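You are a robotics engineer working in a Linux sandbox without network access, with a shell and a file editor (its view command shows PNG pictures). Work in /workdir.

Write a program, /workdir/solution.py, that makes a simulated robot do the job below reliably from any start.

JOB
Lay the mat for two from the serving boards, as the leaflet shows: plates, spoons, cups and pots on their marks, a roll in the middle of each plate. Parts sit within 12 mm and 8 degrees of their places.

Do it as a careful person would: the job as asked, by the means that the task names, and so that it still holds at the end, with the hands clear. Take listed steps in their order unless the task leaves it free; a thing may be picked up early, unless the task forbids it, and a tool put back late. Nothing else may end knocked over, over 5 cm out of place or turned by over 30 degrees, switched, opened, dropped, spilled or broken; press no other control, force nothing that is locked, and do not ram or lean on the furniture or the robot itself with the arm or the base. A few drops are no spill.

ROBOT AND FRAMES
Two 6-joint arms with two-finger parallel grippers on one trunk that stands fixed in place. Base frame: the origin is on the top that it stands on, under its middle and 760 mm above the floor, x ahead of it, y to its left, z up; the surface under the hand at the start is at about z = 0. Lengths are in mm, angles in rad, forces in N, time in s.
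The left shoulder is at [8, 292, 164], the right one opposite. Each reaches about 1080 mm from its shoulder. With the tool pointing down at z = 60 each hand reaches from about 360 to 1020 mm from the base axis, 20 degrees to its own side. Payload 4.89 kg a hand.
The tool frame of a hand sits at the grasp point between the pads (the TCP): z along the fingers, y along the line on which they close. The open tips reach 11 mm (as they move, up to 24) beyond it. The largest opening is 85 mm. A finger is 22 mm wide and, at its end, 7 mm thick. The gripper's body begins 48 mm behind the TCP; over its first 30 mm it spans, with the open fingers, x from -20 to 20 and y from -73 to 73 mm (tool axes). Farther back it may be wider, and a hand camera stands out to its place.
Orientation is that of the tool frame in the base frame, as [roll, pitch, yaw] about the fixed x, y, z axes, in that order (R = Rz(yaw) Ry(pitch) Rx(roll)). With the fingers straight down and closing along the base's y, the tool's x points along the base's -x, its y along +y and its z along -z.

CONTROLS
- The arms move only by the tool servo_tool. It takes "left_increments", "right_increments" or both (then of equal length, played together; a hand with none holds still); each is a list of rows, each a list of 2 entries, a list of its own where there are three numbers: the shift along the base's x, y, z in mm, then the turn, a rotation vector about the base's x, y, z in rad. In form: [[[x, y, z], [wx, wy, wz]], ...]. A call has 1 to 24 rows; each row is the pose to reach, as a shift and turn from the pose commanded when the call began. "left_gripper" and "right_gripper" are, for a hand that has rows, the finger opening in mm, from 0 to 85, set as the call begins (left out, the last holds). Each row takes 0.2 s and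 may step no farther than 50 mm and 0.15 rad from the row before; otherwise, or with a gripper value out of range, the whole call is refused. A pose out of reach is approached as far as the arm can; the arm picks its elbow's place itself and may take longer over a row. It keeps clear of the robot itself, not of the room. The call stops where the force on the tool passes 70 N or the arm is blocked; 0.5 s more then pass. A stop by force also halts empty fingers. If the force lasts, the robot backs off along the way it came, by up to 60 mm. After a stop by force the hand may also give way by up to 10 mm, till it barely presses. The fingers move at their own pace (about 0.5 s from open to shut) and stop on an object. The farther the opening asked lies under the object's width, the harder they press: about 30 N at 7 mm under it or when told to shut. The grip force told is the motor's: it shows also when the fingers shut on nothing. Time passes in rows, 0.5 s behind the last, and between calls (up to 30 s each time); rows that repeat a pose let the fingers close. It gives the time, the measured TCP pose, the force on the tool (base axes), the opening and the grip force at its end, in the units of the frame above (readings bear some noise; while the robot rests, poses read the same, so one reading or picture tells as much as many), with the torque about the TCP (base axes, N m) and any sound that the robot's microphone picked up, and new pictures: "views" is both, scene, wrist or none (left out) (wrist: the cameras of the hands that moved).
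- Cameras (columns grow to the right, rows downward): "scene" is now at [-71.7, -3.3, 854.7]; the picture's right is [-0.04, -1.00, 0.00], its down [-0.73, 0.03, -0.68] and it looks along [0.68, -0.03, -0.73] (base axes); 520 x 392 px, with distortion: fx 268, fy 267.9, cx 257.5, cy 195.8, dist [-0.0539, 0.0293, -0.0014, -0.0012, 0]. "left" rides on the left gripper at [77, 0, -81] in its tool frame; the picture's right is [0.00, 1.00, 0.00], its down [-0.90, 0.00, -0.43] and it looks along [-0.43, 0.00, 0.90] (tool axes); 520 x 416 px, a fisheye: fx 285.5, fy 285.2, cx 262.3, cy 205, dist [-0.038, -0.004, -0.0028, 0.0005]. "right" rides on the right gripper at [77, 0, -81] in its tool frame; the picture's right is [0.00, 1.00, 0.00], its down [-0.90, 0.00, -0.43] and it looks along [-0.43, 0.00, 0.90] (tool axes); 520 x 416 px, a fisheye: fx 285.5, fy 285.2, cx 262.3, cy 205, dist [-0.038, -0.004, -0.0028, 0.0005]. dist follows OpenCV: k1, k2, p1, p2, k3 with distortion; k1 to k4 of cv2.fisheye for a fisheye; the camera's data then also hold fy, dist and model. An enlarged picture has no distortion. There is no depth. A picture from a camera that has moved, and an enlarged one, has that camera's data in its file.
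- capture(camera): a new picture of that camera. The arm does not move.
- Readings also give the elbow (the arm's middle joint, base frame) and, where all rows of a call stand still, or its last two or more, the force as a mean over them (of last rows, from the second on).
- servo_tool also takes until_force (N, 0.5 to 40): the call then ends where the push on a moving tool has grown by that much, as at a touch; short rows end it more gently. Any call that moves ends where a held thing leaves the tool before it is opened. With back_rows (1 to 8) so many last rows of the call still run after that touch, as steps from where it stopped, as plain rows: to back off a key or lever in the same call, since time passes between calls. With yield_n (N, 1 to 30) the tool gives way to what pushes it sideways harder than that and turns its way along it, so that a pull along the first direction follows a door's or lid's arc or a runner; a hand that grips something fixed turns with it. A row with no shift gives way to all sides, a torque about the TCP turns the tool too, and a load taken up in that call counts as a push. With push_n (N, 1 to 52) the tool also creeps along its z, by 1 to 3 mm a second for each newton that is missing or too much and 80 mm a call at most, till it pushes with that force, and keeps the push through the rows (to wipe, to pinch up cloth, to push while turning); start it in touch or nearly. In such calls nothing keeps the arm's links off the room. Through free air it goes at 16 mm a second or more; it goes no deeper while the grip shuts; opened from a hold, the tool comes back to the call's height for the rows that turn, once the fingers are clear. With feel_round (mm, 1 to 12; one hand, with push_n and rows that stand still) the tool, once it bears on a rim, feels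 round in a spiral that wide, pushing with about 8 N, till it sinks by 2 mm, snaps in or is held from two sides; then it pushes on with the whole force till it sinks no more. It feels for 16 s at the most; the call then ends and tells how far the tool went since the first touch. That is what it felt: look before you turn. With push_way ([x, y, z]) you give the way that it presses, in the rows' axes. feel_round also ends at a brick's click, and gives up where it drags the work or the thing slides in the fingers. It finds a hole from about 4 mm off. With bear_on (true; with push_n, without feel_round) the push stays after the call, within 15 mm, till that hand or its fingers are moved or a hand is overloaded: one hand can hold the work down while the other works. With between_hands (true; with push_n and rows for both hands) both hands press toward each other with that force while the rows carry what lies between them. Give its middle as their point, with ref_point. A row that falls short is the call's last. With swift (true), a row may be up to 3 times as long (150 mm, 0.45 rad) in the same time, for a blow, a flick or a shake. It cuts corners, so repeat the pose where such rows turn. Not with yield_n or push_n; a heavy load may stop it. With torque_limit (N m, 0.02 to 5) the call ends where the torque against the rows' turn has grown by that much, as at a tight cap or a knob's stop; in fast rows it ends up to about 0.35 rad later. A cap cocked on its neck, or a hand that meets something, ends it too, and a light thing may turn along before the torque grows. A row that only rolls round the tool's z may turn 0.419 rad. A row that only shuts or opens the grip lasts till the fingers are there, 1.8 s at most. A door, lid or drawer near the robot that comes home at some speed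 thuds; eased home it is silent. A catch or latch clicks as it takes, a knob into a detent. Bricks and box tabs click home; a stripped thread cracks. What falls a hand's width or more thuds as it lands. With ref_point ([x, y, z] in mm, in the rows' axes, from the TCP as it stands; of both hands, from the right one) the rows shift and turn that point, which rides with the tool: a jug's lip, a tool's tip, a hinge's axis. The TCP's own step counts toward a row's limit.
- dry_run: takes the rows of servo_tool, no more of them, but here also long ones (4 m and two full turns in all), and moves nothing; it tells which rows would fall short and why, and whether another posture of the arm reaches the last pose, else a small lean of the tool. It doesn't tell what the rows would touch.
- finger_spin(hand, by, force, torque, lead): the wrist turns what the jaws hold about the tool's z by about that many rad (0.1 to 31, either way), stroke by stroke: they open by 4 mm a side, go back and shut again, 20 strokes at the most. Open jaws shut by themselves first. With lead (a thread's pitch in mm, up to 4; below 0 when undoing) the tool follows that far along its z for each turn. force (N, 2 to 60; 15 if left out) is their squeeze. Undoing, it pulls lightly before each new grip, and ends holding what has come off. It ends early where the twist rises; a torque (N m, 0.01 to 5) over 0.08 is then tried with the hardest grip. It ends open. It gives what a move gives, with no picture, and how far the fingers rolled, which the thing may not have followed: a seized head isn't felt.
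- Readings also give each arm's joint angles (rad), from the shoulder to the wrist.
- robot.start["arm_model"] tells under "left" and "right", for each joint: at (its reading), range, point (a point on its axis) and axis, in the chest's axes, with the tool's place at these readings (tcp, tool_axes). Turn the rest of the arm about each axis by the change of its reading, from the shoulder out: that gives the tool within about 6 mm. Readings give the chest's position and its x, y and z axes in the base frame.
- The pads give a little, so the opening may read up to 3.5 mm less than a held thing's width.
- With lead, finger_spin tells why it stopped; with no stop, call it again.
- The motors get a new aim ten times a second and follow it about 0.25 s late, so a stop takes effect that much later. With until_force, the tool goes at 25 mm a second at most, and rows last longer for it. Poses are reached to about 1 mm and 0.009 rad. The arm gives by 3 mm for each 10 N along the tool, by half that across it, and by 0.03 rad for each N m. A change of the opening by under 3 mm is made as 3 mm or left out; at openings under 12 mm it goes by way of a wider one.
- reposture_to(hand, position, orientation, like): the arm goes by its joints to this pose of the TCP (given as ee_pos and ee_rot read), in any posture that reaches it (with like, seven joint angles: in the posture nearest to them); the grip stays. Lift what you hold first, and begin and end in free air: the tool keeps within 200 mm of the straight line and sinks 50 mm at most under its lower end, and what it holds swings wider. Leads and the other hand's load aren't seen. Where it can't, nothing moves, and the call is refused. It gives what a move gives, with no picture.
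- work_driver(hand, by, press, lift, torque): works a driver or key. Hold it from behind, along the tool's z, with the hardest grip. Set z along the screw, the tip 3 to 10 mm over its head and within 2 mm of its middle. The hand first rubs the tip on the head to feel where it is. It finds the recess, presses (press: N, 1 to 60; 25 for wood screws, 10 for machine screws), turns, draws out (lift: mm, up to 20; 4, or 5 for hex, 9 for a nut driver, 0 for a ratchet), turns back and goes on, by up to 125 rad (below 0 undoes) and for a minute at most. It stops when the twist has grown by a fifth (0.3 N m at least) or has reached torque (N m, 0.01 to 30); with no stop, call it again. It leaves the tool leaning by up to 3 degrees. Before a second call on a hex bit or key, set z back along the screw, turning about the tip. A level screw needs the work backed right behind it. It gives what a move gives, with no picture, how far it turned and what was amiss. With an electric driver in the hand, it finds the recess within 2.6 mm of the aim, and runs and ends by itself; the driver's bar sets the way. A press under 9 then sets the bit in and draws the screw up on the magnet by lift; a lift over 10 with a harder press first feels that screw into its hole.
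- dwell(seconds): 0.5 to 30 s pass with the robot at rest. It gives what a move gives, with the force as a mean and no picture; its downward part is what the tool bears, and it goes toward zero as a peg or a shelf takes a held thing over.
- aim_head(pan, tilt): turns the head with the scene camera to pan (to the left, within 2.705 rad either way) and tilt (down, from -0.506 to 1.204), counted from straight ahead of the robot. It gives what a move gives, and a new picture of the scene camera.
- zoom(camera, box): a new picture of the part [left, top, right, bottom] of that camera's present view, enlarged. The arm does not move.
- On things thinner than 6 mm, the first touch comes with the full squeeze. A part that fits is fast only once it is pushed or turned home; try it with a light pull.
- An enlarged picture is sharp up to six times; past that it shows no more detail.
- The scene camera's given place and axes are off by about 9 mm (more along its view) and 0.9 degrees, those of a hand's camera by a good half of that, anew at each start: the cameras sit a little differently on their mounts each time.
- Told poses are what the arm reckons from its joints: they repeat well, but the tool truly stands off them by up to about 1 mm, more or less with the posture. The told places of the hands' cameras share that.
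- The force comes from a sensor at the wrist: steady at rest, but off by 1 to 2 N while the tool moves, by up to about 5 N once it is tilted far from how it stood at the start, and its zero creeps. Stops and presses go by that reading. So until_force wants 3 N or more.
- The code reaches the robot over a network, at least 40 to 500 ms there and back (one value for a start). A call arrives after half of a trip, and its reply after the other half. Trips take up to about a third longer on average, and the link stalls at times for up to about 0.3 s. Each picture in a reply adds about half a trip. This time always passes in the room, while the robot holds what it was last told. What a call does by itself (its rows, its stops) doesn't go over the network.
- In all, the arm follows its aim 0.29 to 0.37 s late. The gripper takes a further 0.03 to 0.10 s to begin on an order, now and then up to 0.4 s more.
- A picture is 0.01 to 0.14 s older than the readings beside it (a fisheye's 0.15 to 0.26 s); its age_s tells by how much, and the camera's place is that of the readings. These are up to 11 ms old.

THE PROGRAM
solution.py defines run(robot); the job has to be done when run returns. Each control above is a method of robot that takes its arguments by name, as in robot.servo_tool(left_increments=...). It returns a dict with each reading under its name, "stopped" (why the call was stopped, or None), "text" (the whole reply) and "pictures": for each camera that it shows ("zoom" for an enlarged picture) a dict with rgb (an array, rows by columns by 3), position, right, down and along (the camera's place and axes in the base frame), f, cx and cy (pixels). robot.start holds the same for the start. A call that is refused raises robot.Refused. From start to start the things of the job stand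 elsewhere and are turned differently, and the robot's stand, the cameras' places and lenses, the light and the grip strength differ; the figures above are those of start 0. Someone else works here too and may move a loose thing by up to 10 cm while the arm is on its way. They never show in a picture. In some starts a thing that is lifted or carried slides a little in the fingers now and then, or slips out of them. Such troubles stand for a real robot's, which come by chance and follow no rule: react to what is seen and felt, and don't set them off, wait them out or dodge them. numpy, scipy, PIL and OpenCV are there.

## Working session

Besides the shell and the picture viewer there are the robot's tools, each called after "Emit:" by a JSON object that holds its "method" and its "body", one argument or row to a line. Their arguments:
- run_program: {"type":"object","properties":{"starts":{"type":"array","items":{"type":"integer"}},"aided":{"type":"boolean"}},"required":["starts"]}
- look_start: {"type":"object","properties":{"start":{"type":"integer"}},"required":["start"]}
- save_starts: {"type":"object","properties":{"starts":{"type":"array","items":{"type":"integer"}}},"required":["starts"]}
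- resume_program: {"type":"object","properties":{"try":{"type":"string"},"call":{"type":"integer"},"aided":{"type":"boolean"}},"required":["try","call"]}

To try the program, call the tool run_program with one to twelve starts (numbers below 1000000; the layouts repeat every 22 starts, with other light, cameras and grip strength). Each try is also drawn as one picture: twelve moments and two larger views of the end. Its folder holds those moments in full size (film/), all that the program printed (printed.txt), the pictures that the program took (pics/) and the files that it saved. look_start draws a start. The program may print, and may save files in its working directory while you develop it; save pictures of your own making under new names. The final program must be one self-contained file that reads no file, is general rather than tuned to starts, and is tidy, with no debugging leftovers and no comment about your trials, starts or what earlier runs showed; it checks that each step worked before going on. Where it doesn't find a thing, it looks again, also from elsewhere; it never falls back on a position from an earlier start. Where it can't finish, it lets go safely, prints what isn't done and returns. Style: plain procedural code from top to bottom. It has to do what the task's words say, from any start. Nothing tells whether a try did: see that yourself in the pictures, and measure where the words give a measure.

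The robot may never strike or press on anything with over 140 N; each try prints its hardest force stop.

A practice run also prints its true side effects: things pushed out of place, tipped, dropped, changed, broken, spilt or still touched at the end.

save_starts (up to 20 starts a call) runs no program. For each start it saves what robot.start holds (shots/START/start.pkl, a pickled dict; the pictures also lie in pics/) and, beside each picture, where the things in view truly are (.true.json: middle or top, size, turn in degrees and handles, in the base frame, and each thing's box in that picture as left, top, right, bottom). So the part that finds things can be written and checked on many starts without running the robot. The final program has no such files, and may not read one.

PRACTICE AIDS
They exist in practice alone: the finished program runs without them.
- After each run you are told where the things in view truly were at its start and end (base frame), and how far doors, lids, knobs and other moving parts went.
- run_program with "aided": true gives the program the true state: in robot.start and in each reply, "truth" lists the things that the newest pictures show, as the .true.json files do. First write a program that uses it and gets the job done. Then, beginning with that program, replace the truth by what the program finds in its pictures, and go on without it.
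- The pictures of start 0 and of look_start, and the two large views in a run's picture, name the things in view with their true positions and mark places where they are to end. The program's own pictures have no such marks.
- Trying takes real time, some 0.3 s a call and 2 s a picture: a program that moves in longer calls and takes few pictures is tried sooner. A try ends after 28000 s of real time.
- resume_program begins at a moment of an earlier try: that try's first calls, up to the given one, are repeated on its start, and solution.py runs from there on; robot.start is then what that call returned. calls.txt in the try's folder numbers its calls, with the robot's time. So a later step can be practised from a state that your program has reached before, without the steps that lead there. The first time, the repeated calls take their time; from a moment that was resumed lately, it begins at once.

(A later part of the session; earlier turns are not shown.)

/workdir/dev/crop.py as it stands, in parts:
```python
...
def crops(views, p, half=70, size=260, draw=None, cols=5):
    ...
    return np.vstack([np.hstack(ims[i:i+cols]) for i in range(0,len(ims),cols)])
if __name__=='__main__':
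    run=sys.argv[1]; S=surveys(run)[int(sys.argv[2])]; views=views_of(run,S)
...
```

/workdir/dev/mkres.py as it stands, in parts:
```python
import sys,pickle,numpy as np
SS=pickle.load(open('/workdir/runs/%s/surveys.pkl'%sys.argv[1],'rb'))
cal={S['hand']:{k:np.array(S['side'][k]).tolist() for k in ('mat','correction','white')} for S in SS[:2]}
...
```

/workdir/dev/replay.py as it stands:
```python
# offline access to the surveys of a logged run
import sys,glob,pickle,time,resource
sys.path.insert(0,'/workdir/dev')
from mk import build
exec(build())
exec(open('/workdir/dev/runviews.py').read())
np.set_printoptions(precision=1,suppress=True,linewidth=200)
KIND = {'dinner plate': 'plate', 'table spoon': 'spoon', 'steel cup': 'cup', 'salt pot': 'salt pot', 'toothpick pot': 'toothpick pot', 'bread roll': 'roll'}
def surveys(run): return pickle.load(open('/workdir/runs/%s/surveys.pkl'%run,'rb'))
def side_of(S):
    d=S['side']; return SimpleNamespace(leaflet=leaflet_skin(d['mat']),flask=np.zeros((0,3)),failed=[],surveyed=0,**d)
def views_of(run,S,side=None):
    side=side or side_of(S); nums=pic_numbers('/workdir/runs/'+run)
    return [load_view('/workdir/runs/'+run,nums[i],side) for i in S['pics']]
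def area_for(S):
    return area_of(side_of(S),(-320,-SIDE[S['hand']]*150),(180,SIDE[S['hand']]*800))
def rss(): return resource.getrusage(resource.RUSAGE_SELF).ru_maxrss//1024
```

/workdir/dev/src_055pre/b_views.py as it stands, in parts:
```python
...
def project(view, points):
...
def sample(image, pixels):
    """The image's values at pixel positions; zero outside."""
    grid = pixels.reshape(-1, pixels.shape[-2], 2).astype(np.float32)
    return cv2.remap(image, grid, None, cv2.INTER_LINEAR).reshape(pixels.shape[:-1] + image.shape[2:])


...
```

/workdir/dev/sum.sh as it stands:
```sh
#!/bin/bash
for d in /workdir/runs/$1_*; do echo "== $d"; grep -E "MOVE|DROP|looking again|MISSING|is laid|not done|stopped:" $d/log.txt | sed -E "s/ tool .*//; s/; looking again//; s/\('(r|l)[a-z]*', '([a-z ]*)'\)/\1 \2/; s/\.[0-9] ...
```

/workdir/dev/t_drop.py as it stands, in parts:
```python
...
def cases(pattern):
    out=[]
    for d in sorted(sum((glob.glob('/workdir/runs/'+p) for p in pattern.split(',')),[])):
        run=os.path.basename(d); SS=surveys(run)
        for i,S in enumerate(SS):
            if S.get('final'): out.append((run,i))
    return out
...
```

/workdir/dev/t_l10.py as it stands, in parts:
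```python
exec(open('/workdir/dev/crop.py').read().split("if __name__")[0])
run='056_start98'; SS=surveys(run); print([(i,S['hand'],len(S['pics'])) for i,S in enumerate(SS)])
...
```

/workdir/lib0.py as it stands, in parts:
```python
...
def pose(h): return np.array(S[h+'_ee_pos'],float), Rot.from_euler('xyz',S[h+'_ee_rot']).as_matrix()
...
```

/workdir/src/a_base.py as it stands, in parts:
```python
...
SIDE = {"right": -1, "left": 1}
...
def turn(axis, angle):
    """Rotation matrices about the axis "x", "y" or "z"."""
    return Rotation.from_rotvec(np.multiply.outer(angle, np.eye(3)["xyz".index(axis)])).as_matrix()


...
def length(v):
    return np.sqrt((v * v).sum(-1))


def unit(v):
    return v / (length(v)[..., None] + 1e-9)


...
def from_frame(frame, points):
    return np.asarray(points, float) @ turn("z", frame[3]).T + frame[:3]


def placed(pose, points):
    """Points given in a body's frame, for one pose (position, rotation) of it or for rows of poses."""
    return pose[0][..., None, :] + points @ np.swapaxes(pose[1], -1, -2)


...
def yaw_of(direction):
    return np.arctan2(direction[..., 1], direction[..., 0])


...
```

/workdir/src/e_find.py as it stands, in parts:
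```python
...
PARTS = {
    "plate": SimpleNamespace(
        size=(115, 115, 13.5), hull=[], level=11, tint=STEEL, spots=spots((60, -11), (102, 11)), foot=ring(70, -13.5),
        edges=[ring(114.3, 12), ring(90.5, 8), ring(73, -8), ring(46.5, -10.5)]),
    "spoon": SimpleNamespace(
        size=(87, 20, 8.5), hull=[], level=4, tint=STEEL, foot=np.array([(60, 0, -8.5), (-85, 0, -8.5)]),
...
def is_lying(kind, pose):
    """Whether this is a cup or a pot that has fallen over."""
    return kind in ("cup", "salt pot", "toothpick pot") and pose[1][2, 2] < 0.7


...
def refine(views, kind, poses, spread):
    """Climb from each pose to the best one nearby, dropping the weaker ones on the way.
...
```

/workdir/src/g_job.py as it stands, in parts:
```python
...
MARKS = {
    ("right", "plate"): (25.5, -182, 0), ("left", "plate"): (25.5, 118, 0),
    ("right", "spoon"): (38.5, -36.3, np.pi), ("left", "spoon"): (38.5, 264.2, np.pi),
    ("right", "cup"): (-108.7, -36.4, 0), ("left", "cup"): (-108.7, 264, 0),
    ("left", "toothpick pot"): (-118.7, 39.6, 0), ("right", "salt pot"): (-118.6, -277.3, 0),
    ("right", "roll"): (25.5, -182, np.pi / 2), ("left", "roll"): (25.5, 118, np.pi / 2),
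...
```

View /workdir/v/crop.png

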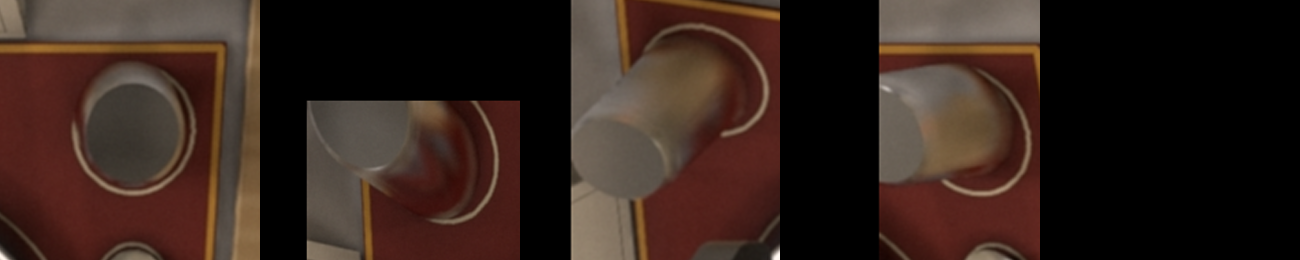

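```bash
cd /workdir; cat > dev/ends.py <<'E'
# one row per run: the parts in the last pictures.  ends.py 'glob' [out]
exec(open('/workdir/dev/crop.py').read().split("if __name__")[0])
import os
rows=[]
for d in sorted(sum((glob.glob('/workdir/runs/'+p) for p in sys.argv[1].split(',')),[])):
    run=os.path.basename(d)
    if not os.path.exists(d+'/calls.txt') or not os.path.exists(d+'/surveys.pkl'): continue
    SS=surveys(run); row=[]
    for hand in SIDE:
        S=[s for s in SS if s['hand']==hand][-1]; S['pics']=S['pics'][:7]; views=views_of(run,S)
        for key in MARKS:
            if key[0]!=hand or key[1]=='plate': continue
            x,y,_=MARKS[key]; p=from_frame(S['side']['mat'],[x-(55 if key[1]=='spoon' else 0),y,PARTS[key[1]].size[2]])
            def q(v):
                c=project(v,p); return length(c-260)/260+2*length(unit(p-v.place)[:2])
            v=min(views,key=q); row.append(crops([v],p,48,140,cols=1))
    im=np.hstack(row); cv2.putText(im,run,(2,12),0,0.45,(0,255,255),1); rows.append(im)
cv2.imwrite('/workdir/v/'+(sys.argv[2] if len(sys.argv)>2 else 'ends.png'),np.vstack(rows))
E
OMP_NUM_THREADS=1 python dev/ends.py '055_*,056_*'; OMP_NUM_THREADS=1 python dev/ends.py '033_start76,042_*,043_*' ends2.png
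```

```text
(no output)
```

View /workdir/v/ends.png

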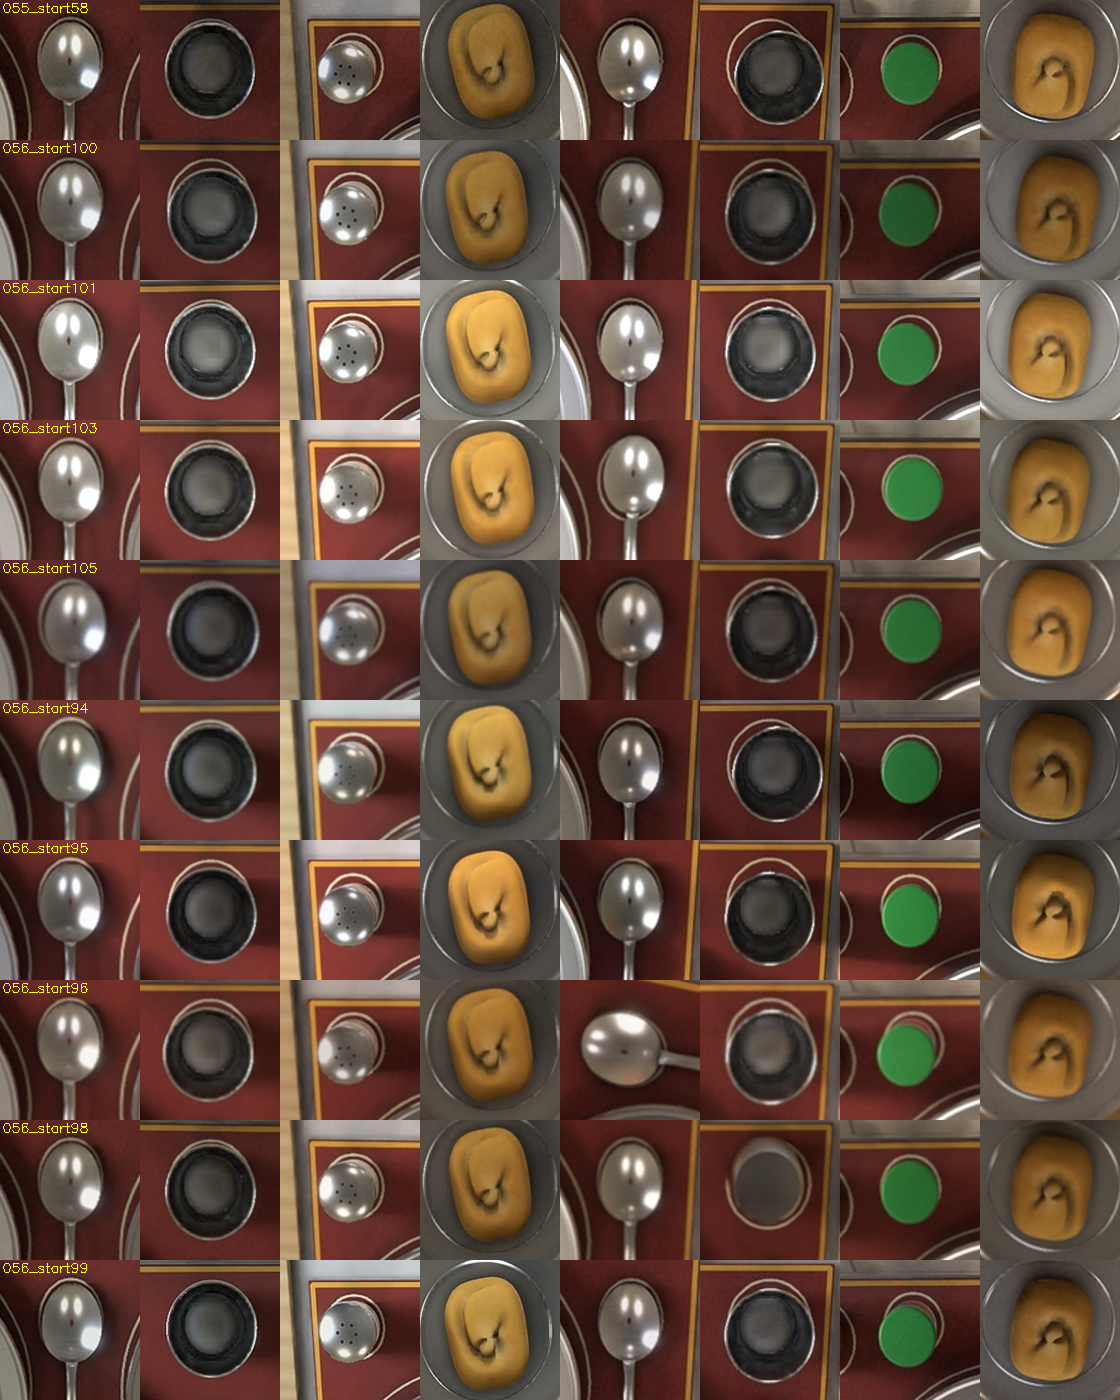

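View /workdir/v/ends2.png

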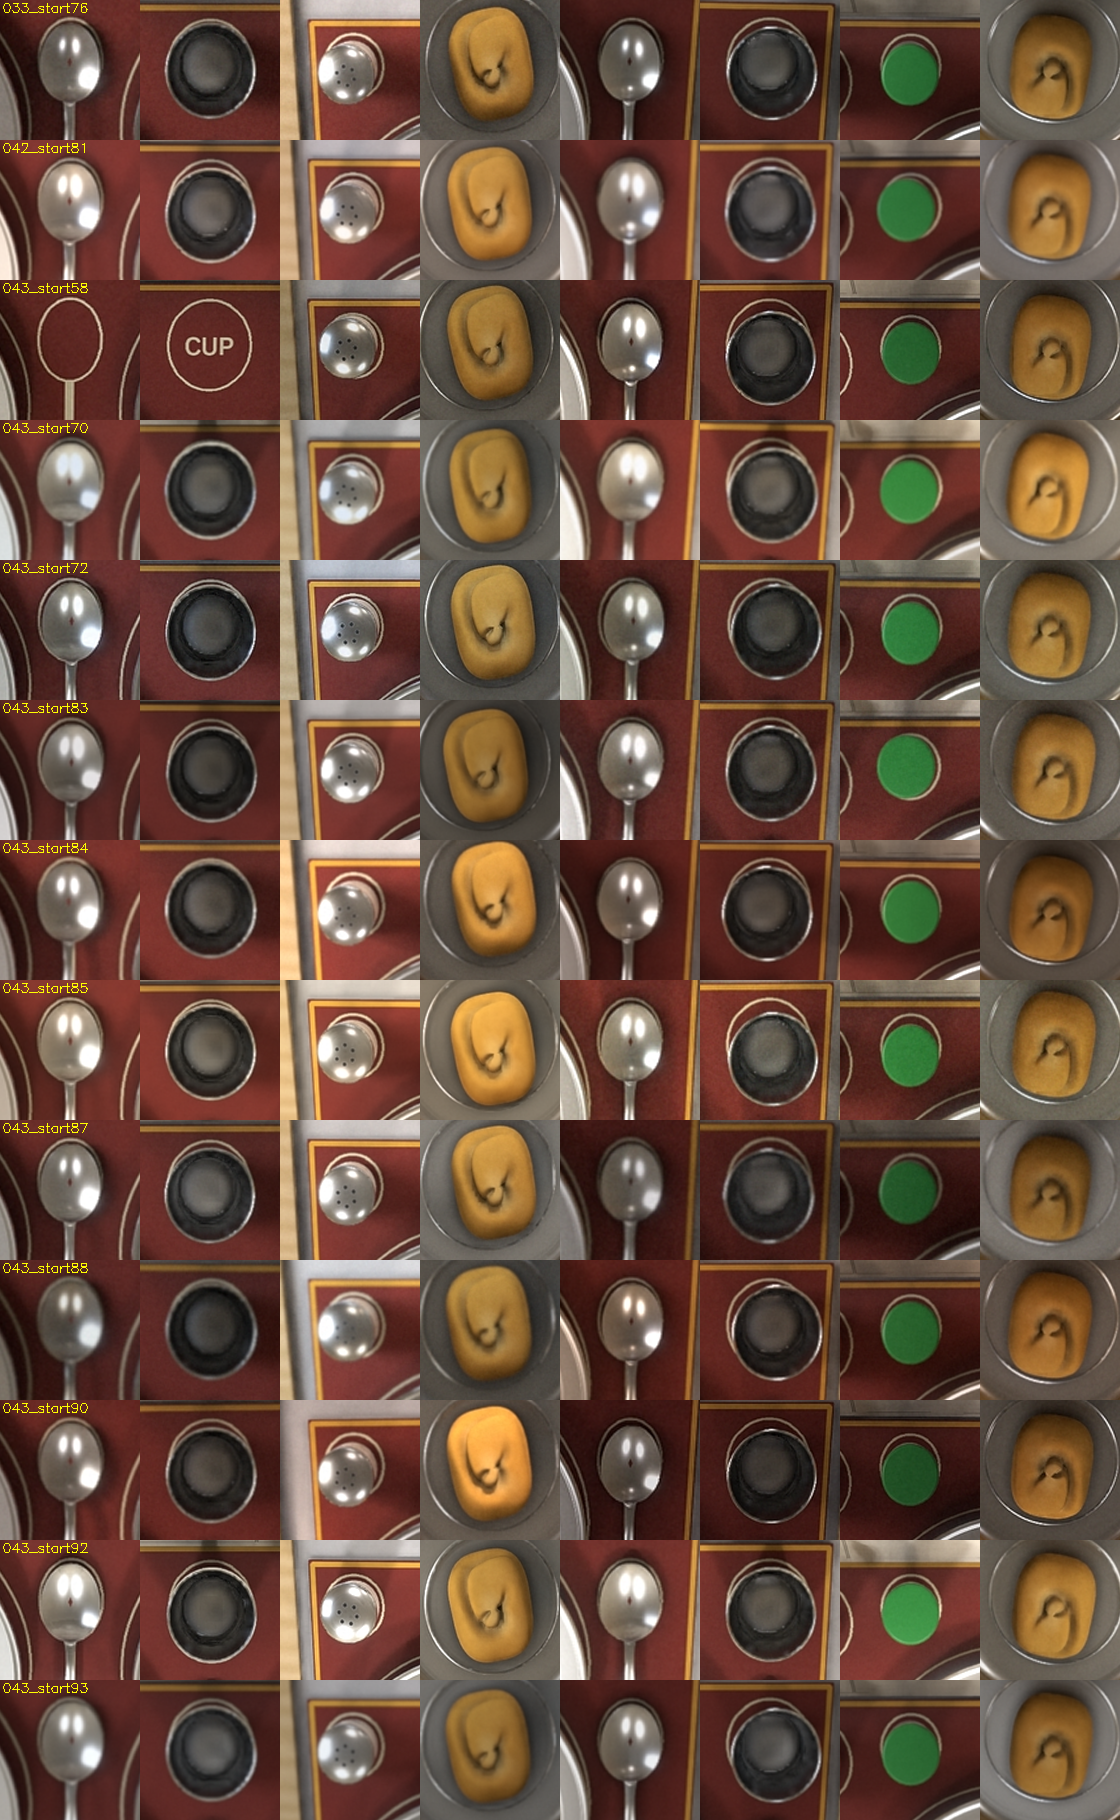

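```bash
cd /workdir; grep -H -E "(cup|pot) .*tilt (1[2-8][0-9])$" runs/*/log.txt | cut -c1-170 | head; echo; grep -H -E "(cup|pot) .*err" runs/05[04]*/log.txt | grep -v "tilt 0$" | grep -v -E "tilt [0-9]$" | cut -c6-150 | head -50
```

```text
runs/054_start9/log.txt:[537]      salt pot      [ 639.6 -321.8   46.1] yaw 72.5 tilt 0 sc 0.45 ON err [-0.4  0.2  5.1] yaw 0.0 tilt 180
runs/054_start9/log.txt:[584]      salt pot      [ 639.  -321.6   47.4] yaw 70.9 tilt 0 sc 0.48 ON err [-1.   0.4  6.4] yaw 0.0 tilt 180
runs/054_start9/log.txt:[610]      salt pot      [ 638.8 -324.1   45.4] yaw 72.1 tilt 0 sc 0.39 ON err [-1.2 -2.1  4.4] yaw 0.0 tilt 180
runs/054_start9/log.txt:[756]      salt pot      [ 639.4 -321.3   45.9] yaw 75.3 tilt 0 sc 0.42 ON err [-0.6  0.7  4.9] yaw 0.0 tilt 180

050_start6/log.txt:[38]      cup           [846.7 271.7  44.4] yaw -11.2 tilt 10 sc 0.24    err [-0.3 -0.3  1.4] yaw 0.0 tilt 12
050_start6/log.txt:[84]      cup           [ 673.4 -583.3   36.3] yaw 142.4 tilt 90 sc 0.29    err [1.4 1.7 1.3] yaw 0.0 tilt 85
050_start6/log.txt:[164]      cup           [846.7 271.8  44.8] yaw -16.8 tilt 10 sc 0.21    err [-0.3 -0.2  1.8] yaw 0.0 tilt 12
050_start6/log.txt:[284]      cup           [846.8 272.1  44.4] yaw -21.3 tilt 10 sc 0.19    err [-0.2  0.1  1.4] yaw 0.0 tilt 12
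050_start6/log.txt:[309]      cup           [846.9 271.7  44.8] yaw -17.4 tilt 10 sc 0.21    err [-0.1 -0.3  1.8] yaw 0.0 tilt 12
050_start6/log.txt:[382]      cup           [712.9 292.4  30.9] yaw 112.3 tilt 90 sc 0.23    err [-0.1  0.4 -2.1] yaw 0.0 tilt 85
050_start6/log.txt:[454]      toothpick pot [709.7 250.2  22.4] yaw -143.2 tilt 90 sc 0.22    err [0.7 2.2 0.4] yaw 0.0 tilt 90
050_start6/log.txt:[480]      toothpick pot [709.5 249.6  21.4] yaw -144.1 tilt 90 sc 0.34    err [ 0.5  1.6 -0.6] yaw 0.0 tilt 90
050_start6/log.txt:[512]      toothpick pot [709.2 250.   22.5] yaw -143.1 tilt 90 sc 0.38    err [0.2 2.  0.5] yaw 0.0 tilt 90
050_start6/log.txt:[537]      toothpick pot [714.  341.7  25.6] yaw -135.1 tilt 90 sc 0.36    err [ 0.   1.7 -0.4] yaw 0.0 tilt 90
050_start6/log.txt:[562]      toothpick pot [713.9 341.8  25.7] yaw -135.4 tilt 90 sc 0.37    err [-0.1  1.8 -0.3] yaw 0.0 tilt 90
050_start6/log.txt:[587]      toothpick pot [713.8 341.9  26.2] yaw -135.5 tilt 90 sc 0.34    err [-0.2  1.9  0.2] yaw 0.0 tilt 90
050_start6/log.txt:[612]      toothpick pot [736.7 366.6  26.2] yaw -134.1 tilt 90 sc 0.34    err [0.7 1.6 0.2] yaw 0.0 tilt 90
050_start6/log.txt:[684]      salt pot      [ 672.8 -406.7   26.9] yaw 166.6 tilt 90 sc 0.39    err [0.8 0.3 0.9] yaw 0.0 tilt 90
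054_start14/log.txt:[85]      cup           [ 852.8 -474.    32.4] yaw -101.7 tilt 90 sc 0.39    err [-0.2 -2.  -0.6] yaw 0.0 tilt 85
054_start14/log.txt:[99]      cup           [ 852.8 -474.3   32.4] yaw -102.4 tilt 90 sc 0.37    err [-0.2 -2.3 -0.6] yaw 0.0 tilt 85
054_start14/log.txt:[125]      cup           [ 853.3 -473.8   31.8] yaw -102.0 tilt 90 sc 0.40    err [ 0.3 -1.8 -1.2] yaw 0.0 tilt 85
054_start14/log.txt:[139]      cup           [ 853.1 -473.9   31.8] yaw -100.8 tilt 90 sc 0.36    err [ 0.1 -1.9 -1.2] yaw 0.0 tilt 85
054_start14/log.txt:[153]      cup           [ 853.  -474.3   32.4] yaw -101.8 tilt 90 sc 0.35    err [-0.  -2.3 -0.6] yaw 0.0 tilt 85
054_start14/log.txt:[225]      cup           [ 852.4 -473.8   32.8] yaw -102.9 tilt 90 sc 0.33    err [-0.6 -1.8 -0.2] yaw 0.0 tilt 85
054_start14/log.txt:[239]      cup           [ 852.9 -474.4   32.3] yaw -100.9 tilt 90 sc 0.34    err [-0.1 -2.4 -0.7] yaw 0.0 tilt 85
054_start14/log.txt:[264]      cup           [ 853. -474.   32.] yaw -101.9 tilt 90 sc 0.39    err [ 0. -2. -1.] yaw 0.0 tilt 85
054_start14/log.txt:[278]      cup           [ 852.7 -474.    32.6] yaw -101.5 tilt 90 sc 0.35    err [-0.3 -2.  -0.4] yaw 0.0 tilt 85
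054_start14/log.txt:[292]      cup           [ 852.8 -474.1   32.4] yaw -102.7 tilt 90 sc 0.36    err [-0.2 -2.1 -0.6] yaw 0.0 tilt 85
054_start14/log.txt:[463]      cup           [759.4 349.3  33.3] yaw 143.9 tilt 90 sc 0.29    err [-0.6  0.3  0.3] yaw 0.0 tilt 85
054_start14/log.txt:[535]      toothpick pot [769.  306.3  26.7] yaw -96.9 tilt 90 sc 0.27    err [-0.   0.3  0.7] yaw 0.0 tilt 90
054_start14/log.txt:[606]      salt pot      [ 845.4 -485.    26.5] yaw 27.7 tilt 90 sc 0.47    err [-0.6 -2.   0.5] yaw 0.0 tilt 90
054_start14/log.txt:[620]      salt pot      [ 845.4 -485.    26.4] yaw 27.8 tilt 90 sc 0.48    err [-0.6 -2.   0.4] yaw 0.0 tilt 90
054_start17/log.txt:[20]      cup           [ 879.5 -351.    44.5] yaw -1.4 tilt 9 sc 0.34    err [0.5 1.  1.5] yaw 0.0 tilt 10
054_start17/log.txt:[38]      toothpick pot [831.4 631.   18.1] yaw 92.2 tilt 90 sc 0.32    err [-1.6 -1.   0.1] yaw 0.0 tilt 90
054_start17/log.txt:[182]      toothpick pot [829.2 630.4  18. ] yaw 90.9 tilt 90 sc 0.30    err [-3.8 -1.6 -0. ] yaw 0.0 tilt 90
054_start17/log.txt:[344]      toothpick pot [829.5 630.4  18.8] yaw 90.4 tilt 90 sc 0.24    err [-3.5 -1.6  0.8] yaw 0.0 tilt 90
054_start17/log.txt:[369]      toothpick pot [829.1 630.5  17.8] yaw 91.3 tilt 90 sc 0.30    err [-3.9 -1.5 -0.2] yaw 0.0 tilt 90
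054_start17/log.txt:[569]      cup           [730.2 327.8  34.3] yaw 102.9 tilt 90 sc 0.26    err [-0.8  0.8  1.3] yaw 0.0 tilt 85
054_start17/log.txt:[569]      toothpick pot [830.9 630.3  20. ] yaw 91.6 tilt 90 sc 0.30    err [-2.1 -1.7  2. ] yaw 0.0 tilt 90
054_start17/log.txt:[595]      toothpick pot [830.8 630.7  19.4] yaw 93.7 tilt 90 sc 0.32    err [-2.2 -1.3  1.4] yaw 0.0 tilt 90
054_start17/log.txt:[641]      toothpick pot [750.4 286.   26.2] yaw 84.7 tilt 90 sc 0.30    err [-0.6 -2.   0.2] yaw 0.0 tilt 89
054_start17/log.txt:[713]      salt pot      [ 835.7 -544.3   17.5] yaw -95.9 tilt 90 sc 0.17    err [10.7 37.7 -8.5] yaw 0.0 tilt 90
054_start17/log.txt:[764]      salt pot      [ 835.6 -544.7   18.2] yaw -96.0 tilt 90 sc 0.17    err [10.6 37.3 -7.8] yaw 0.0 tilt 90
054_start8/log.txt:[538]      toothpick pot [815.1 186.1  25.4] yaw -51.0 tilt 90 sc 0.28    err [-0.9  1.1 -0.6] yaw 0.0 tilt 91
054_start9/log.txt:[309]      cup           [ 816.6 -248.9   30.2] yaw -102.8 tilt 90 sc 0.28    err [-0.4 -0.9 -0.8] yaw 0.0 tilt 86
054_start9/log.txt:[381]      cup           [740.5 296.9  32.1] yaw 89.8 tilt 90 sc 0.23    err [-0.5  0.9 -0.9] yaw 0.0 tilt 85
054_start9/log.txt:[511]      salt pot      [ 722.8 -480.3   29. ] yaw 86.8 tilt 78 sc 0.27    err [-1.2  1.7  3. ] yaw 0.0 tilt 90
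054_start9/log.txt:[537]      salt pot      [ 639.6 -321.8   46.1] yaw 72.5 tilt 0 sc 0.45 ON err [-0.4  0.2  5.1] yaw 0.0 tilt 180
054_start9/log.txt:[584]      salt pot      [ 639.  -321.6   47.4] yaw 70.9 tilt 0 sc 0.48 ON err [-1.   0.4  6.4] yaw 0.0 tilt 180
054_start9/log.txt:[610]      salt pot      [ 638.8 -324.1   45.4] yaw 72.1 tilt 0 sc 0.39 ON err [-1.2 -2.1  4.4] yaw 0.0 tilt 180
054_start9/log.txt:[756]      salt pot      [ 639.4 -321.3   45.9] yaw 75.3 tilt 0 sc 0.42 ON err [-0.6  0.7  4.9] yaw 0.0 tilt 180
```

```bash
cd /workdir; cat > dev/t_ly.py <<'E'
exec(open('/workdir/dev/crop.py').read().split("if __name__")[0])
import os
# collect lying/upside-down round parts from the aided runs
out=[]
for d in sorted(glob.glob('/workdir/runs/0*')):
    run=os.path.basename(d)
    if not os.path.exists(d+'/surveys.pkl') or not os.path.exists(d+'/calls.txt') or int(run[:3])<44: continue
    try: SS=surveys(run)
    except Exception as e: continue
    seen=[]
    for i,S in enumerate(SS):
        for t in S['truth']:
            k=KIND.get(t['name'])
            if k in('cup','salt pot','toothpick pot') and t['tilt']>40 and t['centre'][0]>450 and t['centre'][2]>0 and SIDE[S['hand']]*(t['centre'][1]-S['side']['mat'][1])>-80:
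                if k=='salt pot' and S['hand']=='left' or k=='toothpick pot' and S['hand']=='right': continue
                if k=='cup' and (t['centre'][1]-S['side']['mat'][1]>120)!=(S['hand']=='left'): continue
                if any(k==a and length(np.array(t['centre'])-b)<8 for a,b in seen): continue
                seen.append((k,np.array(t['centre']))); out.append((run,i,k,t))
print(len(out),out[0])
for k in ('cup','salt pot','toothpick pot'): print(k,[(r[:3]+r[9:],i,t['tilt']) for r,i,kk,t in out if kk==k])
pickle.dump(out,open('/workdir/dev/lying.pkl','wb'))
E
OMP_NUM_THREADS=1 python dev/t_ly.py
```

```text
103 ('046_start5', 7, 'cup', {'name': 'steel cup', 'centre': [712.0, -91.0, 29.0], 'size': [56.0, 55.0, 72.0], 'yaw': -88.0, 'tilt': 86, 'foot_top_z': [-13.0, 71.0]})
cup [('0465', 7, 86), ('0465', 8, 86), ('0465', 12, 86), ('0476', 2, 86), ('0476', 3, 86), ('04810', 1, 86), ('04810', 4, 94), ('04811', 2, 85), ('04811', 3, 58), ('04812', 5, 86), ('04812', 6, 91), ('04813', 3, 66), ('04814', 3, 86), ('04814', 4, 86), ('0487', 2, 61), ('0487', 3, 90), ('0488', 2, 85), ('0488', 3, 85), ('0489', 2, 86), ('0489', 3, 85), ('0506', 2, 85), ('0506', 3, 85), ('0506', 3, 85), ('0506', 11, 85), ('0506', 12, 85), ('0506', 12, 85), ('05414', 2, 85), ('05414', 2, 85), ('05414', 15, 85), ('05414', 15, 85), ('05414', 18, 85), ('05414', 19, 86), ('05414', 19, 86), ('05414', 19, 41), ('05417', 22, 85), ('05417', 23, 86), ('05417', 23, 86), ('0548', 11, 85), ('0549', 9, 86), ('0549', 10, 86), ('0549', 10, 86), ('0549', 11, 85), ('0549', 12, 86), ('0549', 12, 85)]
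salt pot [('0465', 10, 91), ('0465', 10, 90), ('0476', 2, 90), ('04810', 2, 90), ('04811', 2, 90), ('04812', 5, 90), ('04813', 3, 90), ('04814', 3, 90), ('0487', 2, 90), ('0489', 2, 90), ('0506', 21, 90), ('0506', 22, 90), ('0506', 22, 90), ('05414', 22, 90), ('05414', 24, 90), ('05414', 24, 90), ('05417', 26, 90), ('05417', 28, 90), ('0549', 15, 90), ('0549', 16, 90), ('0549', 16, 90), ('0549', 16, 168), ('0549', 16, 168), ('0549', 16, 180)]
toothpick pot [('0465', 9, 90), ('04810', 4, 90), ('04811', 3, 90), ('04812', 6, 90), ('04813', 4, 57), ('04814', 4, 90), ('0487', 3, 90), ('0488', 3, 88), ('0489', 3, 90), ('0506', 13, 90), ('0506', 16, 91), ('0506', 16, 91), ('0506', 16, 91), ('0506', 16, 90), ('0506', 19, 90), ('0506', 19, 90), ('0506', 19, 90), ('0506', 19, 90), ('0506', 20, 90), ('0506', 20, 90), ('05414', 20, 90), ('05414', 21, 90), ('05414', 21, 90), ('05417', 1, 90), ('05417', 24, 90), ('05417', 24, 90), ('05417', 24, 90), ('05417', 24, 91), ('05417', 24, 89), ('05417', 25, 90), ('05417', 25, 89), ('05417', 25, 43), ('0548', 18, 91), ('0548', 19, 90), ('0548', 19, 91)]
```

```bash
cd /workdir; cat > dev/t_ly2.py <<'E'
exec(open('/workdir/dev/crop.py').read().split("if __name__")[0])
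from multiprocessing import Pool
cv2.setNumThreads(1)
L=pickle.load(open('/workdir/dev/lying.pkl','rb')); cases=[]
for run,i,k,t in L:
    SS=surveys(run); S=SS[i]; c=np.array(t['centre'],float); key=(S['hand'],k)
    if c[2]>48 or t['tilt']>150: continue
    if run[:3] in('046','047','048'):
        fin=[j for j,s in enumerate(SS) if s.get('final') and s['hand']==S['hand']]
        if run.endswith('48_start10') and i==1: cases.append((run,i,k,t)); continue
        if fin and any(length(np.array(x['centre'])-c)<5 for x in SS[fin[0]]['truth']): cases.append((run,fin[0],k,t))
        elif run[:3]=='046' and key in S['parts'] and length(S['parts'][key][0]-c)<10: cases.append((run,i,k,t))
    elif key not in S['parts'] or is_lying(k,S['parts'][key]) and length(S['parts'][key][0]-c)<45: cases.append((run,i,k,t))
for run in ('056_start98','033_start76'):
    cases.append((run,1,'cup',dict(centre=[582,225,25],tilt=85)))
cases.append(('056_start98',4,'cup',dict(centre=[582,225,25],tilt=85)))
cases.append(('056_start105',1,'toothpick pot',dict(centre=[833,632,18],tilt=90)))
def work(a):
    run,i,k,t=a; S=surveys(run)[i]; S['pics']=S['pics'][:14]; views=views_of(run,S); c=np.array(t['centre'],float)
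    res=[refine(views,k,[(c,turn('z',y)@turn('y',np.radians(t['tilt']))) for y in np.arange(0,6.28,0.16)],(1,1,1,.05,.05,.05))]
    a0=yaw_of(res[0].pose[1][:,2]); res.append(refine(views,k,[(c,turn('z',a0+np.pi+d)@turn('y',np.radians(t['tilt']))) for d in (-.1,0,.1)],(1,1,1,.05,.05,.05)))
    return dict(run=run,i=i,kind=k,truth=t,pose=res[0].pose,scores=[r.score for r in res])
with Pool(2) as p: R=p.map(work,cases,1)
R.sort(key=lambda r:r['kind'])
pickle.dump(R,open('/workdir/dev/lying2.pkl','wb'))
for n,r in enumerate(R): print(n,r['run'],r['i'],r['kind'],np.array(r['truth']['centre'],int),r['truth']['tilt'],'err',r['pose'][0]-r['truth']['centre'],'%.2f %.2f'%tuple(r['scores']))
E
OMP_NUM_THREADS=1 timeout 570 python dev/t_ly2.py
```

```text
0 046_start5 7 cup [712 -91  29] 86 err [ 0.4 -1.2 -0.6] 0.21 0.16
1 046_start5 8 cup [876 239  29] 86 err [-0.3 -0.7 -0.2] 0.27 0.15
2 046_start5 12 cup [883 258  29] 86 err [-0.3 -0.5  0.6] 0.23 0.15
3 047_start6 2 cup [652  32  29] 86 err [-0.2  1.4  1.5] 0.34 0.18
4 047_start6 3 cup [756 300  32] 86 err [-0.   1.8  0.1] 0.21 0.11
5 048_start10 1 cup [582 225  25] 86 err [ 0.6 -0.5  0.4] 0.19 0.13
6 048_start10 4 cup [608 263  30] 94 err [-0.3 -1.1  1.1] 0.24 0.11
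7 048_start11 2 cup [ 756 -361   31] 85 err [0.1 2.9 0.3] 0.27 0.14
8 048_start11 3 cup [780 128  40] 58 err [ 1.6 -0.2  0.6] 0.17 0.02
9 048_start12 5 cup [ 645 -116   29] 86 err [-1.1  0.6 -1.3] 0.25 0.15
10 048_start12 6 cup [919 162  28] 91 err [ 0.2  0.2 -0.3] 0.21 0.11
11 048_start13 3 cup [ 750 -259   40] 66 err [-1.9 -0.3 -0.1] 0.16 0.06
12 048_start14 3 cup [ 800 -202   31] 86 err [ 1.3 -0.9  0.8] 0.33 0.27
13 048_start14 4 cup [629 233  29] 86 err [-0. -0. -0.] 0.21 0.17
14 048_start7 2 cup [ 765 -166   41] 61 err [-0.5 -0.9 -0.4] 0.20 0.09
15 048_start7 3 cup [596 198  27] 90 err [-3.1  0.   0.4] 0.25 0.15
16 048_start8 2 cup [ 793 -288   31] 85 err [-2.2  1.   0.3] 0.25 0.17
17 048_start8 3 cup [865 157  29] 85 err [-0.5  1.   0.2] 0.20 0.13
18 048_start9 2 cup [ 802 -179   31] 86 err [-0.4 -0.2 -1. ] 0.21 0.19
19 048_start9 3 cup [562 248  25] 85 err [ 0.  -0.1  0.7] 0.28 0.13
20 050_start6 2 cup [ 672 -585   35] 85 err [1.4 1.6 0.9] 0.27 0.18
21 050_start6 11 cup [713 292  33] 85 err [-0.2  1.4 -0.6] 0.21 0.10
22 054_start14 2 cup [ 827 -465   33] 85 err [15.2 -8.6  1. ] 0.16 0.04
23 054_start14 2 cup [ 852 -471   33] 85 err [ 1.2 -3.1 -1.2] 0.29 0.13
24 054_start14 18 cup [760 349  33] 85 err [-0.7  0.2  0.1] 0.26 0.15
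25 054_start17 22 cup [731 327  33] 85 err [-0.9  0.7  1. ] 0.21 0.16
26 054_start8 11 cup [712 192  33] 85 err [-2.9 -0.4 -1.7] 0.15 0.10
27 054_start9 9 cup [ 817 -248   31] 86 err [-1.2  0.7  1.7] 0.20 0.13
28 054_start9 11 cup [741 296  33] 85 err [-0.5  0.9 -0.8] 0.21 0.10
29 056_start98 1 cup [582 225  25] 85 err [0.3 0.9 0.8] 0.16 0.12
30 033_start76 1 cup [582 225  25] 85 err [ 0.5 -0.6  1. ] 0.17 0.13
31 056_start98 4 cup [582 225  25] 85 err [1.2 2.  2.6] 0.18 0.14
32 047_start6 2 salt pot [ 639 -374   26] 90 err [-0.1  0.4  1.1] 0.50 0.25
33 048_start10 3 salt pot [ 669 -304   22] 90 err [ 1.8 -3.   1.1] 0.44 0.33
34 048_start11 2 salt pot [ 775 -473   26] 90 err [-1.2  1.6  2.5] 0.21 0.17
35 048_start12 5 salt pot [ 830 -422   26] 90 err [-1.4 -3.4 -1.5] 0.40 0.37
36 048_start13 3 salt pot [ 556 -289   18] 90 err [-1.2 -0.6  0.4] 0.42 0.28
37 048_start14 3 salt pot [ 844 -565   26] 90 err [-0.4 -1.2  0.4] 0.51 0.20
38 048_start7 2 salt pot [ 660 -397   26] 90 err [ 0.7 -1.6  1. ] 0.39 0.24
39 048_start9 2 salt pot [ 721 -477   26] 90 err [-1.   0.5  1.2] 0.22 0.20
40 050_start6 21 salt pot [ 672 -407   26] 90 err [0.8 0.3 0.8] 0.39 0.26
41 054_start14 22 salt pot [ 846 -483   26] 90 err [-0.7 -2.   0.5] 0.47 0.25
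42 054_start17 26 salt pot [ 825 -582   26] 90 err [0.5 0.1 0.1] 0.38 0.22
43 054_start17 28 salt pot [ 833 -583   26] 90 err [0.2 0.8 0.3] 0.37 0.20
44 054_start9 15 salt pot [ 724 -482   26] 90 err [-1.2  1.8  2.8] 0.27 0.21
45 046_start5 9 toothpick pot [791 323  26] 90 err [-1.3 -2.   0.8] 0.36 0.10
46 048_start10 4 toothpick pot [680 183  22] 90 err [ 0.5 -1.1 -0. ] 0.39 0.09
47 048_start11 3 toothpick pot [712 183  26] 90 err [0.9 1.4 0.3] 0.26 0.07
48 048_start12 6 toothpick pot [813 225  22] 90 err [-1.6 -0.4 -0.2] 0.34 0.09
49 048_start13 4 toothpick pot [634  98  39] 57 err [ 0.2  0.5 -0.5] 0.33 0.01
50 048_start14 4 toothpick pot [679 278  20] 90 err [ 0.3 -0.2 -0.6] 0.28 0.07
51 048_start7 3 toothpick pot [863 401  26] 90 err [-2.  -0.6 -0.5] 0.17 0.10
52 048_start8 3 toothpick pot [737 164  27] 88 err [-0.7  0.9  0.4] 0.32 0.07
53 048_start9 3 toothpick pot [804 114  24] 90 err [-1.8  1.3  1.7] 0.16 0.06
54 050_start6 13 toothpick pot [709 248  22] 90 err [0.7 2.3 0.4] 0.22 0.06
55 050_start6 16 toothpick pot [714 340  26] 90 err [-0.   1.7 -0.4] 0.36 0.09
56 050_start6 19 toothpick pot [713 341  36] 90 err [ 3.8  4.8 -9.7] 0.02 0.01
57 050_start6 19 toothpick pot [737 364  26] 90 err [-0.3  2.6  0.2] 0.34 0.09
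58 054_start14 20 toothpick pot [769 306  26] 90 err [-0.   0.3  0.7] 0.27 0.08
59 054_start17 1 toothpick pot [833 632  18] 90 err [-1.3 -1.1  0.2] 0.38 0.09
60 054_start17 24 toothpick pot [751 288  26] 89 err [-0.6 -2.   0.2] 0.30 0.08
61 054_start8 18 toothpick pot [816 185  26] 91 err [-0.9  1.2 -0.6] 0.28 0.07
62 056_start105 1 toothpick pot [833 632  18] 90 err [-1.  -0.2 -0.2] 0.32 0.08
```

```bash
cd /workdir; cat > dev/t_ly3.py <<'E'
exec(open('/workdir/dev/crop.py').read().split("if __name__")[0])
R=pickle.load(open('/workdir/dev/lying2.pkl','rb'))
def show(ns,name='crop.png',size=150,cols=4):
    rows=[]
    for n in ns:
        r=R[n]; S=surveys(r['run'])[r['i']]; S['pics']=S['pics'][:14]; views=views_of(r['run'],S); pos,rot=r['pose']
        vs=[v for v in views if sample(v.free,project(v,placed(r['pose'],np.array([[0,0,-36],[0,0,0],[0,0,36.]])))).min()>0.9]
        vs.sort(key=lambda v:unit(v.place-pos)@rot[:,2])
        pick=[vs[int(round(j))] for j in np.linspace(0,len(vs)-1,cols)] if vs else []
        ims=[]
        for v in pick:
            a=project(v,placed(r['pose'],np.array([[0,0,0],[0,0,30.]]))); d=a[1]-a[0]; s=size/2/(52*v.focal[0]/((pos-v.place)@v.axes[2]))
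            ang=np.degrees(np.arctan2(d[1],d[0])); M=cv2.getRotationMatrix2D(tuple(a[0]),ang,s); M[:,2]+=size/2-a[0]
            im=cv2.warpAffine(v.rgb[...,::-1],M,(size,size),flags=cv2.INTER_CUBIC); cv2.putText(im,'%d %.2f'%(n,unit(v.place-pos)@rot[:,2]),(2,12),0,0.4,(0,255,255),1); ims.append(im)
        while len(ims)<cols: ims.append(np.zeros((size,size,3),np.uint8))
        rows.append(np.hstack(ims))
    if len(rows)%2: rows.append(rows[0]*0)
    cv2.imwrite('/workdir/v/'+name,np.vstack([np.hstack(rows[i:i+2]) for i in range(0,len(rows),2)]))
if __name__=='__main__': show(eval(sys.argv[1]))
E
OMP_NUM_THREADS=1 python dev/t_ly3.py 'list(range(32,45))+[45,46,51,53,59]'
```

```text
(no output)
```

View /workdir/v/crop.png

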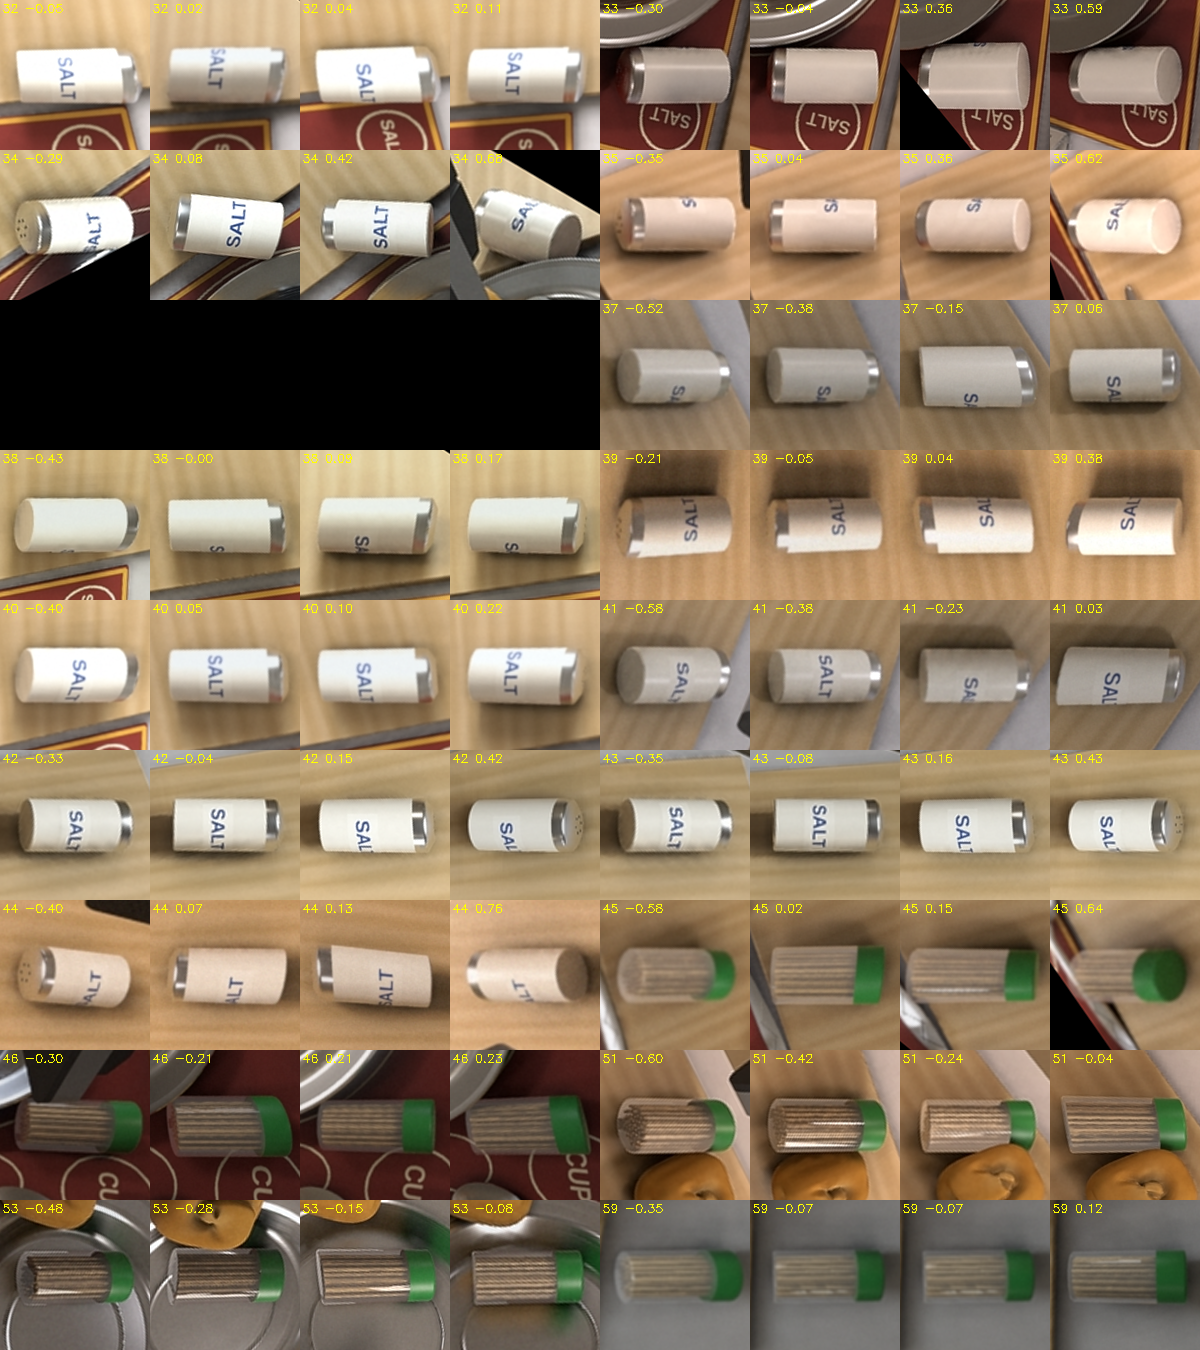

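```bash
cd /workdir; OMP_NUM_THREADS=1 python dev/t_ly3.py '[0,1,3,4,5,6,7,8,9,10,11,12,13,14,15,16,17,18,19,20,21,23]'
```

```text
(no output)
```

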